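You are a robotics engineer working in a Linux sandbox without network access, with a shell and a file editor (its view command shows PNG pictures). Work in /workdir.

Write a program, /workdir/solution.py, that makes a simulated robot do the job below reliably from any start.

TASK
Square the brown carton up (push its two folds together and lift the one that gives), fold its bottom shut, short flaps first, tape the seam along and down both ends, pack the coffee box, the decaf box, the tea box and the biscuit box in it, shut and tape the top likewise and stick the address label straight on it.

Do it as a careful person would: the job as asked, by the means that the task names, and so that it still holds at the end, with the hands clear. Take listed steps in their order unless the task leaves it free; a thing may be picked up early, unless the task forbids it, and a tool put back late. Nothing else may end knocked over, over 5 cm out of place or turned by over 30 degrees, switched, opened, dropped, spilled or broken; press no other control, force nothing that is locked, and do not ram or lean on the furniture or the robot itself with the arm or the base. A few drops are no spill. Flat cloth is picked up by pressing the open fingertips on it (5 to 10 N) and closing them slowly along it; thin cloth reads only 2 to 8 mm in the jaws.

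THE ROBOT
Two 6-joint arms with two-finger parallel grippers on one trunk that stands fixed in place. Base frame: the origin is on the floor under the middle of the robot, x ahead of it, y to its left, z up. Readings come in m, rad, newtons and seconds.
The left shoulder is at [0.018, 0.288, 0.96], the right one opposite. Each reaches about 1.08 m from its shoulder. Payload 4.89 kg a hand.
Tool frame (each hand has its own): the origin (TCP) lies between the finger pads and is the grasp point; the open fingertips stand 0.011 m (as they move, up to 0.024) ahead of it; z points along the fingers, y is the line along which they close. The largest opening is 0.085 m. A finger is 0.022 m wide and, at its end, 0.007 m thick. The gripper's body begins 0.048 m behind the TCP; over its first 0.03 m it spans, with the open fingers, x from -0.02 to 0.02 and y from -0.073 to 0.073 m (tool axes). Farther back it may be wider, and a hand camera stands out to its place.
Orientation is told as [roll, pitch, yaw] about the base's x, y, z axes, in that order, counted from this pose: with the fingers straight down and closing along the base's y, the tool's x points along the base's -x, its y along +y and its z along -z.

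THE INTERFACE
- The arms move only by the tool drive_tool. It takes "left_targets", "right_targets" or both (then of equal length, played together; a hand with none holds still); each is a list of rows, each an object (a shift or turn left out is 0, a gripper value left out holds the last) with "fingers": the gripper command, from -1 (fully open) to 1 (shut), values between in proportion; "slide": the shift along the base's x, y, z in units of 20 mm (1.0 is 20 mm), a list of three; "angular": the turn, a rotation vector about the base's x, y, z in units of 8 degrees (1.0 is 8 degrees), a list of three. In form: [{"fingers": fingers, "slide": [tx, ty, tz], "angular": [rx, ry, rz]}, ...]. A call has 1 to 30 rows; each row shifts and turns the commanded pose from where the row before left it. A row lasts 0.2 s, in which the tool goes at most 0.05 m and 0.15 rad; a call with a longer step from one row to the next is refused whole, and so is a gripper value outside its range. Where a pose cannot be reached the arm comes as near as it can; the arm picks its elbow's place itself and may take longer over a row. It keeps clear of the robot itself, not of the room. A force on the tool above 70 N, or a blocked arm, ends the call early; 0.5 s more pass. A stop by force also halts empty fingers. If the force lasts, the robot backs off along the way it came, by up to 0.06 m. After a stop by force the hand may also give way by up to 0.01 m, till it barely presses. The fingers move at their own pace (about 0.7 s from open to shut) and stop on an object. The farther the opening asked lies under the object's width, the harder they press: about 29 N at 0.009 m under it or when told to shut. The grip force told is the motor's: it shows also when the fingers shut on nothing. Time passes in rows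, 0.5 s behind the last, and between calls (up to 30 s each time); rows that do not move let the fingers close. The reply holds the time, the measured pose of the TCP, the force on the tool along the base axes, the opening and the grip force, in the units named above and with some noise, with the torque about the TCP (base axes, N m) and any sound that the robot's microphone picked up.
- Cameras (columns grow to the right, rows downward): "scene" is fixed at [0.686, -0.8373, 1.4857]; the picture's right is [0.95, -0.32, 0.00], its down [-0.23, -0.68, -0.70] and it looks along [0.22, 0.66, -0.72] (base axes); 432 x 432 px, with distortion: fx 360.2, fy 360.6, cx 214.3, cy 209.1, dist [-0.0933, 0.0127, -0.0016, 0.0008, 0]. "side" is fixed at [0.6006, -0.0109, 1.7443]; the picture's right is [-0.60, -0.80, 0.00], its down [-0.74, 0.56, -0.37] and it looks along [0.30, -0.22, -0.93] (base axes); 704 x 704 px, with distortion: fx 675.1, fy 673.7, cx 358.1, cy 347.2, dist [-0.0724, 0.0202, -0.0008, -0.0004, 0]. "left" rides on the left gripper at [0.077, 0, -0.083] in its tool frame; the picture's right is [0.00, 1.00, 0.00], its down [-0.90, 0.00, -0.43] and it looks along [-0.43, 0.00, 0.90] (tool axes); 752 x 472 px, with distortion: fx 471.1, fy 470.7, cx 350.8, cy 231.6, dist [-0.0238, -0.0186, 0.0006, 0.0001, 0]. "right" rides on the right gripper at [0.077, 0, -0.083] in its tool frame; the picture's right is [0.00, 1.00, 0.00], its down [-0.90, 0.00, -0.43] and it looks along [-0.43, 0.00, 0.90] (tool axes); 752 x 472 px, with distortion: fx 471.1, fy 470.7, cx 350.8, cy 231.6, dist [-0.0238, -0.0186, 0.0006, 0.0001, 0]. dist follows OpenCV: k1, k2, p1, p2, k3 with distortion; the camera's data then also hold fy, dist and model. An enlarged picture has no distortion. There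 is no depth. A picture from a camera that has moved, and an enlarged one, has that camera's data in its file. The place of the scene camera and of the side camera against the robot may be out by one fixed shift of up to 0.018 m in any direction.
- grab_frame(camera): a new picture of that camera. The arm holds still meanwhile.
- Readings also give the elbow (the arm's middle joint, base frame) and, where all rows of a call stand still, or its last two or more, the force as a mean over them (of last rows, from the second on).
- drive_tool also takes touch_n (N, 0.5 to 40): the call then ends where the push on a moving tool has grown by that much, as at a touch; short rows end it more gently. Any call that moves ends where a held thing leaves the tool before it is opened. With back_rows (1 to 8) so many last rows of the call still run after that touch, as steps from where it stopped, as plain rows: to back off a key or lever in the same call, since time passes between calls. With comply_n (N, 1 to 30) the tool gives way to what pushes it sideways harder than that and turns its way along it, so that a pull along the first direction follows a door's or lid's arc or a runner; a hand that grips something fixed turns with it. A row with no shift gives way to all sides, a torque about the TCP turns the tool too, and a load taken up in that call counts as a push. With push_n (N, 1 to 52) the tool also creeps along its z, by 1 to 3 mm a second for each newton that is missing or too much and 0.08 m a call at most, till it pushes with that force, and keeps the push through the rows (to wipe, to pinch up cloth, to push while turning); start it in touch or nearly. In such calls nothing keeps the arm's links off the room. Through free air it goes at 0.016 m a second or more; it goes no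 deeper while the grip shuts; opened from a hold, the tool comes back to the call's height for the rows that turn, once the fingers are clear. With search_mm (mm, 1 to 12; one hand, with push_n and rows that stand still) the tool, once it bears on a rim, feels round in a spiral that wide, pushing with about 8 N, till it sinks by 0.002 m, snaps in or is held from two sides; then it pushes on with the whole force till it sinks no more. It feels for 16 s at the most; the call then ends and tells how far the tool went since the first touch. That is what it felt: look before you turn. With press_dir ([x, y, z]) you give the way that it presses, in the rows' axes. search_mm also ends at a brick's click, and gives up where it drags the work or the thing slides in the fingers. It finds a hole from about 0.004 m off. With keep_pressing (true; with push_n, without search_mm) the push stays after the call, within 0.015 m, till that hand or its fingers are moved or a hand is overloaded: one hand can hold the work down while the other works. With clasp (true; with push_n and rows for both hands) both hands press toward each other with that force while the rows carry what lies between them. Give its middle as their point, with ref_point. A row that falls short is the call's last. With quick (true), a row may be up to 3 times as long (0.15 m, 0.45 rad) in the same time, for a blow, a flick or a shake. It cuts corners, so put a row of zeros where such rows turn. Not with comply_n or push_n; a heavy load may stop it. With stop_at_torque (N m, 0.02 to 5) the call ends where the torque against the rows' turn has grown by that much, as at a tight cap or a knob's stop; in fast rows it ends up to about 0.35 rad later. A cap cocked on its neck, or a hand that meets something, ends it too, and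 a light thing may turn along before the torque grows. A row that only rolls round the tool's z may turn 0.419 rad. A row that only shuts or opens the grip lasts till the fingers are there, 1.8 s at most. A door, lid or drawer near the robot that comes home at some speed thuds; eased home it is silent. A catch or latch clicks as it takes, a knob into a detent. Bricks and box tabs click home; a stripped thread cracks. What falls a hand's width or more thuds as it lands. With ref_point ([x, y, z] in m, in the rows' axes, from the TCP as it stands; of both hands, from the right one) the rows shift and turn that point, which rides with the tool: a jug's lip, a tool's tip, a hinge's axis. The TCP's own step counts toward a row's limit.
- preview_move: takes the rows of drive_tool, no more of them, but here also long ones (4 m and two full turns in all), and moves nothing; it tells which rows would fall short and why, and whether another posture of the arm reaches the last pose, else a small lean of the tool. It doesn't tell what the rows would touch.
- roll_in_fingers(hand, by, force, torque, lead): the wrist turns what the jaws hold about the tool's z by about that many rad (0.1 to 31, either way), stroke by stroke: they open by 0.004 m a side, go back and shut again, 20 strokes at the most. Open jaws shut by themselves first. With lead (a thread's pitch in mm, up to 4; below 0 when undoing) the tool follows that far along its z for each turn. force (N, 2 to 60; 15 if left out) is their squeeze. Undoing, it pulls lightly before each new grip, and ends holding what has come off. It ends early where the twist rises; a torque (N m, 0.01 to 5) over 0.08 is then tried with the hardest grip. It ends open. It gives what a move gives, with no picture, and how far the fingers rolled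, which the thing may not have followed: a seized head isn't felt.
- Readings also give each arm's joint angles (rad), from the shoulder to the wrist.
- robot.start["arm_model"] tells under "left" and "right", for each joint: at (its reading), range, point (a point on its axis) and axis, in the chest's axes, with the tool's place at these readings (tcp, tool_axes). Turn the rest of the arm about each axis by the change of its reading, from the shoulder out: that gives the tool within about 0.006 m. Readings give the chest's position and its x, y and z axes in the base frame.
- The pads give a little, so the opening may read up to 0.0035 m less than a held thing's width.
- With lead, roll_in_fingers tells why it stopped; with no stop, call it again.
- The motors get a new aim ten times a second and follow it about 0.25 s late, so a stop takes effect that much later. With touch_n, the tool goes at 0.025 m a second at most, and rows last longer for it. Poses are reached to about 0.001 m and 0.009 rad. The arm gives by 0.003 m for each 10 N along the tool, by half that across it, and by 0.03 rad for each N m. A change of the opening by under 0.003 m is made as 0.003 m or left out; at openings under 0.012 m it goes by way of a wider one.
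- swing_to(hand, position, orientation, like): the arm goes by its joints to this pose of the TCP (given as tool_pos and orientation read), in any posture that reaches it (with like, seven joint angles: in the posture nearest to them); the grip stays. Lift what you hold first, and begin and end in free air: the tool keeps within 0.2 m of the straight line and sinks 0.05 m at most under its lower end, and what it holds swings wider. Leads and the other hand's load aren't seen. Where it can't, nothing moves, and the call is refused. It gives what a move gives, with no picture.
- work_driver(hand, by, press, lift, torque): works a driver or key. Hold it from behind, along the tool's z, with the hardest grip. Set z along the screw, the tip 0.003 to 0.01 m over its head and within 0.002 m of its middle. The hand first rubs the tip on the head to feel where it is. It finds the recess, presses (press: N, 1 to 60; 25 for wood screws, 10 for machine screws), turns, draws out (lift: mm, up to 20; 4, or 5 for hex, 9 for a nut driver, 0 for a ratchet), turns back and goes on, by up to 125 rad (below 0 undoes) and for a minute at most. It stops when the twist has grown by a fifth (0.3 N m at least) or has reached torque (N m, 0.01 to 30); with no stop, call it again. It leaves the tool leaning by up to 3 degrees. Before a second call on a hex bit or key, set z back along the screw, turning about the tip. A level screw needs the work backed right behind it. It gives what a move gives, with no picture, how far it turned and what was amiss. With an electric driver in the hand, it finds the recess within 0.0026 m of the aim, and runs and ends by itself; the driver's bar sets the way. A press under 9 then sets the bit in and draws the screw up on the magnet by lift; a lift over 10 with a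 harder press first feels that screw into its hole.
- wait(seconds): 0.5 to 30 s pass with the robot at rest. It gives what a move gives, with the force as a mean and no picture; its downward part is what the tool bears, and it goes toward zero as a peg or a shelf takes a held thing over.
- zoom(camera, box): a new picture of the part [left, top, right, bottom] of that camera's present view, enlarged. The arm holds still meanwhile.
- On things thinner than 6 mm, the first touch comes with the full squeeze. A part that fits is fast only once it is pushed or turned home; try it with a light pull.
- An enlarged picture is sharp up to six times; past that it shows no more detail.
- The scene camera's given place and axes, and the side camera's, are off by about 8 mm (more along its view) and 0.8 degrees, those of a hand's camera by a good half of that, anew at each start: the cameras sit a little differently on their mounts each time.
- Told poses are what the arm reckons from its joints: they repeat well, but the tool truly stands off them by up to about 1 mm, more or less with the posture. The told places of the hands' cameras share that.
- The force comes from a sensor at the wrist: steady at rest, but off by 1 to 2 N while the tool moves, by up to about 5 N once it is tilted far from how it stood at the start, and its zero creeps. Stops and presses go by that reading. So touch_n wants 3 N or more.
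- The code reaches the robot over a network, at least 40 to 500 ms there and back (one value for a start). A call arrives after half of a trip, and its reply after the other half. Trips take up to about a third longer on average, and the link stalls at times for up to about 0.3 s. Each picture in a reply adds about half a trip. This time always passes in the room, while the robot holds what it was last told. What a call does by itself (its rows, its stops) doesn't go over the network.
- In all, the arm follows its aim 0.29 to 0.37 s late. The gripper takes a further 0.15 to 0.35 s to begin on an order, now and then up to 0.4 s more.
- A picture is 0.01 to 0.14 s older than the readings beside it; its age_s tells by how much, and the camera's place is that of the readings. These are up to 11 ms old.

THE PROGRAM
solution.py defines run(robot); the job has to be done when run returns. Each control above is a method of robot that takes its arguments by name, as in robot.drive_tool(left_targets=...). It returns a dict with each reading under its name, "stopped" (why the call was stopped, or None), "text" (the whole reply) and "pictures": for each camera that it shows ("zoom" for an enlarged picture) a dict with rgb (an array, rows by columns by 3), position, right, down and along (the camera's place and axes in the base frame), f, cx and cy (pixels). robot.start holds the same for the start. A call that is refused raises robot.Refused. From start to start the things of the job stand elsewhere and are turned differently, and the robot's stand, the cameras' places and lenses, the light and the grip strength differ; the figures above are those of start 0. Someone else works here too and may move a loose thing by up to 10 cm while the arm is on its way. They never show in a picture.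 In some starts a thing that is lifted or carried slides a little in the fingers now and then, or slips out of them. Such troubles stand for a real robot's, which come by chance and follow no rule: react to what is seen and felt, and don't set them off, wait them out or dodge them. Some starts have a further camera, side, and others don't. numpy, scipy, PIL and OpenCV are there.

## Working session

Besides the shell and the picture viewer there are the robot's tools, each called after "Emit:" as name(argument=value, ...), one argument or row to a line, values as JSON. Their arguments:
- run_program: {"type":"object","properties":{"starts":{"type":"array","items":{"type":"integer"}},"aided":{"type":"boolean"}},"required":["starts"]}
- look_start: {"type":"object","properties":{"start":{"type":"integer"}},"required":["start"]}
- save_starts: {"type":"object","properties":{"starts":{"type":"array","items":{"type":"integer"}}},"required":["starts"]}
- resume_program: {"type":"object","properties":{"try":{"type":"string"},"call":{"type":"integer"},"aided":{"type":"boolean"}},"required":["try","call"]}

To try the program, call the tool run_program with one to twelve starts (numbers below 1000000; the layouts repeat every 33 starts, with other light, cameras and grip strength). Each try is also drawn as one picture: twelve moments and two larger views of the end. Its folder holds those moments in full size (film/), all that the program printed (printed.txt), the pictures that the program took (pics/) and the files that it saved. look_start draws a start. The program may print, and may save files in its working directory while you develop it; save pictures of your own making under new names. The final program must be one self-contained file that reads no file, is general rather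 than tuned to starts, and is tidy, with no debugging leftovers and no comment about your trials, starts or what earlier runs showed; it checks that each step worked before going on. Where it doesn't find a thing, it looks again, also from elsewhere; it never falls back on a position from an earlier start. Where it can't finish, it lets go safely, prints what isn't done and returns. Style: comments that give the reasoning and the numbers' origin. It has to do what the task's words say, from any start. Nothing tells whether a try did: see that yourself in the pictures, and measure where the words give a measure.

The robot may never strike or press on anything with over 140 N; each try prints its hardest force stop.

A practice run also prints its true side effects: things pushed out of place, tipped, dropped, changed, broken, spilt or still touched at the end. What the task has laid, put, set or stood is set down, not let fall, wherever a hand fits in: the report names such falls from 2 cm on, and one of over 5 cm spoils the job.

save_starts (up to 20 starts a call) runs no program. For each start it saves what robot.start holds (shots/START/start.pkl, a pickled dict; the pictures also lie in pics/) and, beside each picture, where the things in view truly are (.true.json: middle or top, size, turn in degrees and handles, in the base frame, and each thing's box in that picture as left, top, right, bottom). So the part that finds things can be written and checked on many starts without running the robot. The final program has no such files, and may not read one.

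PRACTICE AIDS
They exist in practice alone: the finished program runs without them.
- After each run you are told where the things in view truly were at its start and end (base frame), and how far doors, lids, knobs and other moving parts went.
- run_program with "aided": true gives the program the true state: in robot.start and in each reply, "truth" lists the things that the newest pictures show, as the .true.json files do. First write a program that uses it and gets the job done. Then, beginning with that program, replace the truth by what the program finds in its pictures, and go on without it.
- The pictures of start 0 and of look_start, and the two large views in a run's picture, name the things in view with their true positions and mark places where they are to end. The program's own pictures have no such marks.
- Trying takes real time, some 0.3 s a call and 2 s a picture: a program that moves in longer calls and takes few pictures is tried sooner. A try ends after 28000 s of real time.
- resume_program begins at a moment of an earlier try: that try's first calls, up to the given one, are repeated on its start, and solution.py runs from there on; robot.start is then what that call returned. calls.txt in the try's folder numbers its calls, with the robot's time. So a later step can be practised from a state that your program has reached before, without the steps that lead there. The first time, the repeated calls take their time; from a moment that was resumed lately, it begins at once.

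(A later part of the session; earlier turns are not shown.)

```bash
cd /workdir; wc -l src/*; ls runs | tail -20; dev/sum 8
```

```text
  166 src/a_geometry.py
  290 src/b_arms.py
  373 src/c_eyes.py
 1002 src/d_job.py
 1831 total
042_start73
043_start73
044_start33
044_start34
044_start39
044_start45
044_start48
044_start51
044_start62
044_start73
045_start39
046_start39
047_start33
047_start35
047_start39
047_start44
047_start45
047_start51
047_start61
047_start62
## 047_start33
[176] PIC left taped>look:947
[178] PIC right taped>look:947
   taped True [0.24 0.24 0.24 0.24 0.24 0.24 0.24 0.23 0.23 0.23 0.22 0.2  0.21 0.21]
[346] PIC left taped>look:947
[348] PIC right taped>look:947
   taped True [0.25 0.25 0.25 0.25 0.24 0.24 0.24 0.24 0.23 0.23 0.22 0.19 0.18 0.18]
   label ('[2 -0 0]', 0.4) 0.65 true ('[1 -10 140]', 0.0)
   label ('[-1 -1 0]', -1.0) 0.83 true ('[-2 -1 105]', -1.0)
!!! All steps are done. 
=== finished at call 399 real 1416
## 047_start35
[152] PIC left taped>look:947
[154] PIC right taped>look:947
   taped True [0.19 0.19 0.19 0.2  0.2  0.2  0.2  0.2  0.2  0.2  0.2  0.19 0.17 0.17]
[316] PIC left taped>look:947
[318] PIC right taped>look:947
   taped True [0.2  0.2  0.2  0.21 0.21 0.21 0.21 0.21 0.21 0.2  0.21 0.18 0.17 0.17]
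   label ('[1 -1 0]', -0.2) 0.77 true ('[1 -8 138]', -0.5)
   label ('[-1 0 0]', -0.8) 0.84 true ('[-1 2 105]', -0.5)
!!! All steps are done. 
=== finished at call 355 real 1323
## 047_start39
[152] PIC left taped>look:947
[154] PIC right taped>look:947
   taped True [0.22 0.23 0.23 0.24 0.24 0.24 0.25 0.25 0.24 0.25 0.24 0.19 0.17 0.16]
[361] PIC left taped>look:947
[363] PIC right taped>look:947
   taped True [0.23 0.24 0.23 0.24 0.24 0.24 0.24 0.24 0.24 0.24 0.24 0.19 0.19 0.18]
   label ('[0 -1 0]', -0.5) 0.78 true ('[-1 -7 138]', -1.1)
   label ('[1 -1 0]', 0.0) 0.87 true ('[-0 1 105]', -0.1)
!!! All steps are done. 
=== finished at call 399 real 1407
## 047_start44
[160] PIC left taped>look:947
[162] PIC right taped>look:947
   taped True [0.23 0.23 0.24 0.24 0.24 0.24 0.25 0.24 0.24 0.24 0.24 0.19 0.21 0.22]
[325] PIC left taped>look:947
[327] PIC right taped>look:947
   taped True [0.23 0.23 0.23 0.24 0.24 0.24 0.24 0.24 0.23 0.24 0.24 0.2  0.19 0.18]
   label ('[1 -1 0]', 0.1) 0.76 true ('[1 -10 138]', 0.1)
   label ('[0 1 0]', 0.0) 0.85 true ('[0 -0 105]', 0.1)
!!! All steps are done. 
=== finished at call 375 real 1441
## 047_start45
[152] PIC left taped>look:947
[154] PIC right taped>look:947
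   taped True [0.26 0.26 0.26 0.26 0.26 0.26 0.26 0.26 0.26 0.26 0.26 0.16 0.16 0.16]
[317] PIC left taped>look:947
[319] PIC right taped>look:947
   taped True [0.25 0.25 0.25 0.26 0.25 0.26 0.26 0.26 0.25 0.25 0.25 0.16 0.15 0.15]
   label ('[1 1 0]', 0.1) 0.75 true ('[0 -7 138]', -0.4)
   label ('[-1 1 0]', -1.0) 0.87 true ('[-1 1 105]', -0.4)
!!! All steps are done. 
=== finished at call 356 real 1305
## 047_start51
!!! Could not square the carton: the left hand has lost what it carried. square:1361>bring_flat:1270>clear:1196>move_box:1158>park_box:1164>set_down:1113>feel:337>follow:
[171] PIC left taped>look:947
[173] PIC right taped>look:947
   taped True [0.24 0.25 0.25 0.25 0.25 0.25 0.24 0.25 0.25 0.25 0.25 0.18 0.16 0.16]
[346] PIC left taped>look:947
[348] PIC right taped>look:947
   taped True [0.24 0.25 0.25 0.24 0.25 0.25 0.25 0.25 0.25 0.25 0.24 0.17 0.16 0.16]
   label ('[-5 -4 0]', -4.2) 0.77 true ('[-5 -11 138]', -3.6)
   label ('[1 -3 0]', 1.9) 0.87 true ('[1 -2 105]', 1.4)
!!! All steps are done. 
=== finished at call 384 real 1402
## 047_start61
[150] PIC left taped>look:947
[152] PIC right taped>look:947
   taped True [0.2  0.21 0.21 0.21 0.21 0.21 0.21 0.21 0.21 0.21 0.21 0.18 0.18 0.18]
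[314] PIC left taped>look:947
[316] PIC right taped>look:947
   taped True [0.22 0.22 0.22 0.22 0.22 0.22 0.22 0.21 0.22 0.22 0.21 0.17 0.17 0.15]
   label ('[3 -2 0]', 0.0) 0.67 true ('[2 -11 138]', -0.4)
   label ('[-1 -1 0]', -0.8) 0.8 true ('[-0 -2 105]', -0.4)
!!! All steps are done. 
=== finished at call 351 real 1366
## 047_start62
!!! Could not shut and tape the bottom: right hand out of reach, approached as far as the arm can: row 1 (row 1: the arm would meet the other arm; short by 0.007 m and 0.
!!! Could not shut and tape the bottom: right hand out of reach, approached as far as the arm can: row 1 (row 1: the arm would meet the other arm; short by 0.004 m and 0.
!!! Could not shut and tape the bottom: right hand out of reach, approached as far as the arm can: row 1 (row 1: the arm would meet the other arm; short by 0.005 m and 0.
!!! Could not shut and tape the bottom: right hand out of reach, approached as far as the arm can: row 1 (row 1: the arm would meet the other arm; short by 0.005 m and 0.
!!! Could not shut and tape the bottom: right hand out of reach, approached as far as the arm can: row 1 (row 1: the arm would meet the other arm; short by 0.004 m and 0.
!!! Could not shut and tape the bottom: right hand out of reach, approached as far as the arm can: row 1 (row 1: the arm would meet the other arm; short by 0.006 m and 0.
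!!! Could not shut and tape the bottom: right hand out of reach, approached as far as the arm can: row 1 (row 1: the arm would meet the other arm; short by 0.006 m and 0.
!!! Not done: shut and tape the bottom; lay it on its side; stand it upright; pack the boxes; shut and tape the top; stick the label on. 
=== finished at call 608 real 2255
```

```bash
cd /workdir; cat src/a_geometry.py src/b_arms.py
```

```text
"""Square a flat carton, tape its bottom, pack four boxes, tape its top and label it.

Lengths are in metres, angles in degrees unless a name says otherwise, forces in newtons.
Everything is found with the two hand cameras and by touch. The carton is worked at the
bench's near edge, where both arms reach it. In the carton's own axes x points away from
the robot across the seam, y to the left along the seam and z up from the bench.
"""
import itertools
import math
import re
from collections import Counter, namedtuple

import cv2
import numpy as np
from scipy.optimize import least_squares
from scipy.spatial.transform import Rotation

X, Y, Z = np.eye(3)
LEFT, RIGHT = "left", "right"
HANDS = (LEFT, RIGHT)
SIDE = {LEFT: 1, RIGHT: -1}
OTHER = {LEFT: RIGHT, RIGHT: LEFT}

# The carton, as measured on it. Its creases turn about the card's inner face.
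CARD = 0.0035
HALF_LONG, HALF_WIDE = 0.11, 0.075      # half the inner length and width
LONG_HINGE, SHORT_HINGE = 0.051, 0.047  # flap creases, from the middle of the walls
FLAP = 0.075
HALF_TUBE = LONG_HINGE + FLAP           # middle of the walls to the edge of an open flap
HALF_SHUT = LONG_HINGE + CARD           # middle of the walls to the outside of a shut end
HALF_FLAT = HALF_LONG + HALF_WIDE       # middle of the flat carton to either fold

# The goods (length, width, height), in the order in which the task names them.
BOXES = {"coffee": (0.090, 0.056, 0.042), "decaf": (0.090, 0.056, 0.042),
         "tea": (0.075, 0.052, 0.040), "biscuit": (0.085, 0.048, 0.038)}

# The tape gun, lying on its side: x from the handle's middle to the nose, z up.
GUN_GRIP = np.array([0.047, 0.0, 0.0325])  # as near the heavy roll as the fingers fit
GUN_HUB = np.array([0.1205, 0.0264, 0.029])
GUN_ROLLER = np.array([0.228, -0.034, 0.029])
GUN_NOSE = np.array([0.228, -0.044, 0.0])  # where it bears on the bench when it is rolled to that side
ROLLER_RADIUS = 0.012
HANDLE_WIDTH = 0.022

# The label lies on the feeder and overhangs its front.
LABEL_LONG, LABEL_WIDE, LABEL_HEIGHT = 0.160, 0.062, 0.075


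class Trouble(Exception):
    """A step went wrong. It is begun again, from what is seen then."""


def vec(*values):
    return np.array(values, float)


def unit(v):
    return np.asarray(v, float) / np.linalg.norm(v)


def sin(degrees):
    return np.sin(np.radians(degrees))


def cos(degrees):
    return np.cos(np.radians(degrees))


def rot(axis, degrees):
    return Rotation.from_rotvec(unit(axis) * math.radians(degrees)).as_matrix()


def rotvec(matrix):
    return Rotation.from_matrix(matrix).as_rotvec()


def wrap(degrees, period=360):
    return (degrees + period / 2) % period - period / 2


def span(first, last, step):
    """Evenly spaced values from first to last, no farther apart than step."""
    return np.linspace(first, last, int(abs(last - first) / step) + 2)


# A hand's TCP, its axes (columns) and its opening; an opening of None holds the last one.
Pose = namedtuple("Pose", "p R w", defaults=[None])
DOWN = np.diag([-1.0, 1.0, -1.0])  # fingers down, closing along y, camera toward the robot
OPEN = 0.085
HALF_FINGER = 0.011


def tip_length(opening):
    """How far the fingertips stand ahead of the TCP; they advance as they close."""
    return float(np.interp(opening, [0.02, 0.04, 0.06, OPEN], [0.0241, 0.0224, 0.019, 0.011]))


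def tip_at(point, axes, opening, across=0.0):
    """The pose that puts the fingers' end (shifted along the tool's x) on a point."""
    return Pose(point - axes @ vec(across, 0, tip_length(opening)), axes, opening)


def moved(pose, shift):
    return pose._replace(p=pose.p + shift)


def lean(toward, tilt, spin=0.0):
    """Axes of a hand spun about the vertical, its wrist then tilted toward a heading."""
    return rot(rot(Z, toward) @ Y, tilt) @ rot(Z, spin) @ DOWN


class Place:
    """A point on the bench and a heading: the axes of a thing that stands there."""

    def __init__(self, origin, yaw):
        self.origin, self.yaw = np.asarray(origin, float), float(yaw)
        self.axes = rot(Z, yaw)

    def at(self, x=0.0, y=0.0, z=0.0):
        return self.origin + self.axes @ vec(x, y, z)

    def points(self, local):
        return self.origin + np.asarray(local) @ self.axes.T

    def local(self, points):
        return (np.asarray(points) - self.origin) @ self.axes

    def pose(self, local):
        return Pose(self.points(local.p), self.axes @ local.R, local.w)

    def shifted(self, x=0.0, y=0.0, turn=0.0):
        return Place(self.at(x, y), self.yaw + turn)

    def toward(self, other, share, turn_share=None):
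        turn = wrap(other.yaw - self.yaw) * (share if turn_share is None else turn_share)
        return Place(self.origin + (other.origin - self.origin) * share, self.yaw + turn)

    def near(self, other, distance, angle, period=360):
        return (np.linalg.norm(self.origin - other.origin) < distance
                and abs(wrap(self.yaw - other.yaw, period)) < angle)


class Block:
    """A box-shaped obstacle, given by two opposite corners in the axes of a place."""

    def __init__(self, place, low, high):
        self.place, self.low, self.high = place, np.asarray(low, float), np.asarray(high, float)

    def gap(self, balls):
        """The least distance to any of the balls (rows of x, y, z, radius)."""
        p = self.place.local(balls[:, :3])
        outside = np.maximum(self.low - p, p - self.high)
        distance = np.linalg.norm(np.maximum(outside, 0), axis=1) + np.minimum(outside.max(1), 0)
        return float((distance - balls[:, 3]).min())

    def foot(self):
        """Small balls all over its foot, to measure gaps on the bench."""
        grid = itertools.product(span(self.low[0], self.high[0], 0.02), span(self.low[1], self.high[1], 0.02), [0.01])
        points = self.place.points(list(grid))
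        return np.c_[points, np.full(len(points), 0.001)]


def centred_block(place, length, width, height):
    return Block(place, (-length / 2, -width / 2, 0), (length / 2, width / 2, height))


# ---------------------------------------------------------------- the arms

# Link lengths, first-joint positions and joint ranges (rad) from the robot's arm model.
UPPER_ARM, FOREARM, WRIST_OFFSET, WRIST, TOOL = 0.4254, 0.392, 0.134, 0.1, 0.242
SHOULDER = {hand: vec(0.06, 0.42 * SIDE[hand], 0.96) for hand in HANDS}
JOINT_LOW = vec(-2.95, -1.64, 0.05, -1.13, 0.15, -2.95)  # the wrist stays off its singularity
JOINT_HIGH = vec(2.95, 1.94, 2.84, 4.74, 2.95, 2.95)
GIVE = 0.0004  # metres that a pressing hand and the carton give for each newton

Posture = namedtuple("Posture", "q slack elbow bend wrist normal")


def posture(hand, pose):
    """Joint angles (rad), spare reach and link positions of the elbow-up arm at a pose."""
    s = -SIDE[hand]
    z = pose.R[:, 2]
    wrist = pose.p - TOOL * z - SHOULDER[hand]
    heading = (math.atan2(wrist[1], wrist[0])
               - s * math.asin(min(1.0, WRIST_OFFSET / math.hypot(wrist[0], wrist[1]))))
    out = vec(math.cos(heading), math.sin(heading), 0)
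    normal = s * np.cross(Z, out)
    q5 = math.acos(np.clip(z @ normal, -1, 1))
    pitch = math.atan2(-z @ out, -z[2])
    link = math.cos(pitch) * out - math.sin(pitch) * Z
    bend = wrist - WRIST * link
    reach = math.hypot(bend @ out, bend[2])
    q3 = math.acos(np.clip((reach ** 2 - UPPER_ARM ** 2 - FOREARM ** 2) / (2 * UPPER_ARM * FOREARM), -1, 1))
    q2 = math.atan2(bend @ out, bend[2]) - math.atan2(FOREARM * math.sin(q3), UPPER_ARM + FOREARM * math.cos(q3))
    q4 = (q2 + q3 - pitch + 1.337) % (2 * math.pi) - 1.337
    q6 = s * math.atan2(-pose.R[:, 0] @ np.cross(z, link), -pose.R[:, 0] @ link)
    elbow = UPPER_ARM * (math.sin(q2) * out + math.cos(q2) * Z)
    return Posture(vec(s * heading, q2, q3, q4, q5, q6), UPPER_ARM + FOREARM - reach,
                   elbow + SHOULDER[hand], bend + SHOULDER[hand], wrist + SHOULDER[hand], normal)


def pose_from_joints(hand, q, opening=None):
    s = -SIDE[hand]
    out = vec(math.cos(s * q[0]), math.sin(s * q[0]), 0)
    normal = s * np.cross(Z, out)
    pitch = q[1] + q[2] - q[3]
    link = math.cos(pitch) * out - math.sin(pitch) * Z
    wrist = (SHOULDER[hand] + WRIST * link + WRIST_OFFSET * normal
             + UPPER_ARM * (math.sin(q[1]) * out + math.cos(q[1]) * Z)
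             + FOREARM * (math.sin(q[1] + q[2]) * out + math.cos(q[1] + q[2]) * Z))
    z = normal * math.cos(q[4]) - (math.sin(pitch) * out + math.cos(pitch) * Z) * math.sin(q[4])
    x = -math.cos(q[5]) * link - math.sin(s * q[5]) * np.cross(z, link)
    return Pose(wrist + TOOL * z, np.c_[x, np.cross(z, x), z], opening)


def in_reach(hand, pose, spare=0.012):
    arm = posture(hand, pose)
    return arm.slack > spare and bool(np.all(arm.q > JOINT_LOW) and np.all(arm.q < JOINT_HIGH))


def leaning_to_reach(hand, points, axes, opening, most=45):
    """The axes, tilted toward the shoulder no more than it takes to reach all the points."""
    back = SHOULDER[hand] - np.mean(points, axis=0)
    for tilt in range(0, most + 1, 3):
        tilted = rot(np.cross(Z, back), tilt) @ axes
        if all(in_reach(hand, tip_at(point, tilted, opening)) for point in points):
            return tilted
    raise Trouble(f"the {hand} arm does not reach {np.round(points[0], 2)}")


def rod(start, end, radius):
    """A row of balls that stands for a rounded rod."""
    count = int(np.linalg.norm(np.subtract(end, start)) / (0.8 * radius)) + 2
    return np.c_[np.linspace(start, end, count), np.full(count, radius)]


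def placed(balls, origin, axes):
    return np.c_[balls[:, :3] @ axes.T + origin, balls[:, 3]]


def hand_balls(opening):
    """The gripper with its camera, in the tool's axes."""
    tip = tip_length(opening)
    parts = [rod((0, 0, -0.23), (0, 0, -0.1), 0.04), rod((0, -0.02, -0.07), (0, 0.02, -0.07), 0.022),
             [(0.08, 0, -0.102, 0.026)], rod((-0.042, 0, -0.11), (-0.042, 0, -0.095), 0.017)]
    knuckle = np.interp(opening, [0, OPEN], [0.043, 0.056])
    for s in (1, -1):
        parts += [rod((0, s * knuckle, -0.08), (0, s * knuckle, -0.055), 0.02),
                  rod((0, s * knuckle, -0.05), (0, s * (opening / 2 + 0.014), tip - 0.047), 0.017),
                  rod((0, s * (opening / 2 + 0.004), tip - 0.04), (0, s * (opening / 2 + 0.003), tip - 0.009), 0.009)]
    return np.vstack(parts)


def arm_balls(hand, pose, load=None):
    """The whole arm at a pose, with what it carries (balls in the tool's axes)."""
    arm = posture(hand, pose)
    inward, link = arm.normal, (arm.wrist - arm.bend) / WRIST
    forearm_end = arm.bend - 0.127 * inward
    gripper = hand_balls(pose.w) if load is None else np.vstack([hand_balls(pose.w), load])
    return np.vstack([rod(SHOULDER[hand] + 0.138 * inward, arm.elbow + 0.138 * inward, 0.056),
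                      rod(arm.elbow, arm.elbow + 0.15 * inward, 0.06), rod(arm.elbow, forearm_end, 0.044),
                      [(*forearm_end, 0.066)], rod(forearm_end, arm.bend, 0.044),
                      rod(arm.bend - 0.025 * link, arm.wrist + 0.015 * link, 0.046),
                      placed(gripper, pose.p, pose.R)])


def ball_gap(first, second):
    distance = np.linalg.norm(first[:, None, :3] - second[None, :, :3], axis=2)
    return float((distance - first[:, 3:] - second[:, 3]).min())


class Arms:
    """Drives both hands through absolute poses and keeps track of what the robot was told."""

    def __init__(self, robot):
        self.robot, self.reply = robot, robot.start
        self.aim = {hand: self.pose(hand)._replace(w=OPEN) for hand in HANDS}
        self.load = dict.fromkeys(HANDS)  # balls of what each hand carries
        self.held = {}                    # the opening at which it was taken
        self.lost_at = None               # where a hand was when it last lost something
        self.pressing = {}                # hands that are to keep bearing on the work
        self.heard = set()                # sounds, since this was last emptied

    def pose(self, hand):
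        turn = Rotation.from_euler("xyz", self.reply[f"{hand}_orientation"]).as_matrix()
        return Pose(np.array(self.reply[f"{hand}_tool_pos"]), turn @ DOWN, self.opening(hand))

    def force(self, hand):
        return np.array(self.reply[f"{hand}_wrist_force"])

    def opening(self, hand):
        return self.reply[f"{hand}_gripper_width"]

    def follow(self, paths, step=0.04, turn=7.0, touch=None, settle=False):
        """Drive hands through lists of poses together. Tells whether a touch ended it.

        step and turn are the most that one row (0.2 s) may go, so they set the speed.
        With settle, rows of rest are added, over which the robot averages the force.
        """
        for hand in paths:
            self.pressing.pop(hand, None)
        count = max(map(len, paths.values()))
        paths = {hand: list(path) + [path[-1]] * (count - len(path)) for hand, path in paths.items()}
        rows = self._split(paths, step, turn)
        rows += rows[-1:] * (3 if settle else 0)
        interruptions = 0
        while rows:
            batch, rows = rows[:30], rows[30:]
            stop = self._send(batch, touch)
            if stop is None:
                continue
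            if "force on the tool changed" in stop:
                self._press_again()
                return True
            # Two parted fingers that leave a surface are reported as having lost something, and a
            # row that passes near the other arm can fall short; both only need carrying on.
            interruptions += 1
            if not ("held thing" in stop or "out of reach" in stop) or interruptions > 5:
                raise Trouble(stop)
            self._press_again()
            rest = batch[int(re.search(r"row (\d+)", stop).group(1)) - 1:] + rows or batch[-1:]
            rows = self._split({hand: [row[hand] for row in rest] for hand in paths}, step, turn)
        return False

    def go(self, hand, pose, **how):
        return self.follow({hand: [pose]}, **how)

    def shift(self, hand, by, **how):
        return self.go(hand, moved(self.aim[hand], by), **how)

    def grip(self, hand, opening):
        self.go(hand, self.aim[hand]._replace(w=opening))
        return self.opening(hand)

    def feel(self, hand, expected, way, within=0.016, force=4.0):
        """Feel along a way for a surface expected at a pose. Gives how much farther it lay, or None."""
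        if not self.follow({hand: [moved(expected, -way * within), moved(expected, way * within)]}, step=0.004, touch=force):
            return None
        return float((self.aim[hand].p - expected.p) @ way)

    def bear(self, hand, pose, way, force, zero, give=GIVE, tries=5):
        """Go to a pose, then along a way until the hand presses with a force, and keep pressing.

        zero is the force reading in free air. Gives how far the pose had to be corrected.
        """
        extra = 0.0
        for attempt in range(tries):
            self.go(hand, moved(pose, way * extra), step=0.006, settle=True)
            missing = force - (zero - self.force(hand)) @ way
            if abs(missing) < max(0.8, 0.15 * force) or attempt == tries - 1:
                break
            extra += np.clip(missing * give, -0.006, 0.006)
        if missing > 0.6 * force:
            raise Trouble(f"the {hand} hand finds nothing to press on")
        self.pressing[hand] = self.aim[hand]
        return extra

    def carry(self, hand, balls):
        self.load[hand], self.held[hand] = balls, self.opening(hand)

    def _press_again(self):
        """A stop makes both arms yield, so a hand that was pressing has to lean in again."""
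        if self.pressing:
            self._send([dict(self.pressing)], None)

    def _split(self, paths, step, turn):
        rows, last = [], {hand: self.aim[hand] for hand in paths}
        for goal in zip(*paths.values()):
            goal = {hand: pose if pose.w is not None else pose._replace(w=last[hand].w)
                    for hand, pose in zip(paths, goal)}
            shifts = {hand: goal[hand].p - last[hand].p for hand in paths}
            turns = {hand: rotvec(goal[hand].R @ last[hand].R.T) for hand in paths}
            count = max(1, *(math.ceil(max(np.linalg.norm(shifts[hand]) / step,
                                           np.linalg.norm(turns[hand]) / math.radians(turn))) for hand in paths))
            for share in np.arange(1, count + 1) / count:
                rows.append({hand: Pose(last[hand].p + shifts[hand] * share,
                                        Rotation.from_rotvec(turns[hand] * share).as_matrix() @ last[hand].R,
                                        goal[hand].w) for hand in paths})
            last = goal
        return rows

    def _send(self, batch, touch):
        """One call of the robot. Gives the reason why it ended early, or None."""
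        call = {} if touch is None else {"touch_n": touch}
        for hand in batch[0]:
            poses = [self.aim[hand]] + [row[hand] for row in batch]
            call[f"{hand}_targets"] = [{"slide": ((pose.p - last.p) / 0.02).tolist(),
                                        "angular": (np.degrees(rotvec(pose.R @ last.R.T)) / 8).tolist(),
                                        **({"fingers": 1 - 2 * pose.w / OPEN} if pose.w != last.w else {})}
                                       for last, pose in zip(poses, poses[1:])]
        self.reply = self.robot.drive_tool(**call)
        self.aim.update(batch[-1])
        lines = self.reply["text"].splitlines()
        self.heard.update(word for line in lines if line.startswith("heard") for word in re.findall(r"\w+", line))
        stop = next((line for line in lines if line.startswith("stopped") or "out of reach" in line), None)
        if stop:  # the robot now takes the measured poses for the commanded ones
            for hand in HANDS if self.reply["stopped"] else batch[0]:
                self.aim[hand] = self.pose(hand)._replace(w=self.aim[hand].w)
        for hand in HANDS:
            if self.load[hand] is not None and (stop and "held thing" in stop and f"({hand}" in stop
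                                                or self.opening(hand) < self.held[hand] - 0.002):
                self.load[hand], self.lost_at = None, self.pose(hand).p
                raise Trouble(f"the {hand} hand has lost what it carried")
        return stop

    def apart(self, hand, pose):
        """The gap that the other arm leaves to a hand at a pose."""
        return ball_gap(arm_balls(hand, pose._replace(w=self.aim[hand].w if pose.w is None else pose.w), self.load[hand]),
                        arm_balls(OTHER[hand], self.aim[OTHER[hand]], self.load[OTHER[hand]]))

    def route(self, hand, goal, obstacles, margin=0.012):
        """Poses that lead to the goal clear of the obstacles and the other arm, or None.

        The joints move evenly from pose to pose, which keeps them within their ranges. Where
        the direct way is blocked, both ends are lifted, and then also drawn toward the shoulder.
        """
        start = self.aim[hand]
        goal = goal if goal.w is not None else goal._replace(w=start.w)
        other = arm_balls(OTHER[hand], self.aim[OTHER[hand]], self.load[OTHER[hand]])
        widest = max(start.w, goal.w) if self.load[hand] is None else self.opening(hand)

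        def gaps(pose):
            balls = arm_balls(hand, pose._replace(w=widest), self.load[hand])
            return vec(ball_gap(balls, other) - 0.02, *(block.gap(balls) for block in obstacles))

        def between(first, second):
            q0, q1 = posture(hand, first).q, posture(hand, second).q
            count = int(max(np.abs(q1 - q0).max() / 0.08, np.linalg.norm(second.p - first.p) / 0.03)) + 1
            return [pose_from_joints(hand, q, goal.w) for q in np.linspace(q0, q1, count + 1)[1:]]

        def raised(pose, height, drawn):
            point = pose.p + drawn * unit((SHOULDER[hand] - pose.p) * (1, 1, 0))
            point[2] = max(point[2], height)
            axes = leaning_to_reach(hand, [point + pose.R[:, 2] * tip_length(goal.w)], pose.R, goal.w)
            return Pose(point, axes, goal.w)

        if not in_reach(hand, goal, 0.004):
            return None
        # An end that already lies closer than the margin may keep that distance.
        needed = np.minimum(margin, np.minimum(gaps(start), gaps(goal)) - 0.003)
        low = min(start.p[2], goal.p[2])
        for drawn, lift in itertools.product(((0, 0), (0.12, 0), (0, 0.12), (0.12, 0.12), (0.25, 0.25)),
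                                             (0, 0.05, 0.1, 0.16, 0.22, 0.3, 0.38)):
            try:
                stops = [start, raised(start, low + lift, 0), raised(start, low + lift, drawn[0]),
                         raised(goal, low + lift, drawn[1]), raised(goal, low + lift, 0), goal]
            except Trouble:
                continue
            path = [pose for first, second in zip(stops, stops[1:])
                    if np.linalg.norm(first.p - second.p) > 1e-6 or not np.allclose(first.R, second.R)
                    for pose in between(first, second)]
            if all(np.all(gaps(pose) >= needed) for pose in path):
                return path[:-1] + [goal]
        return None
```

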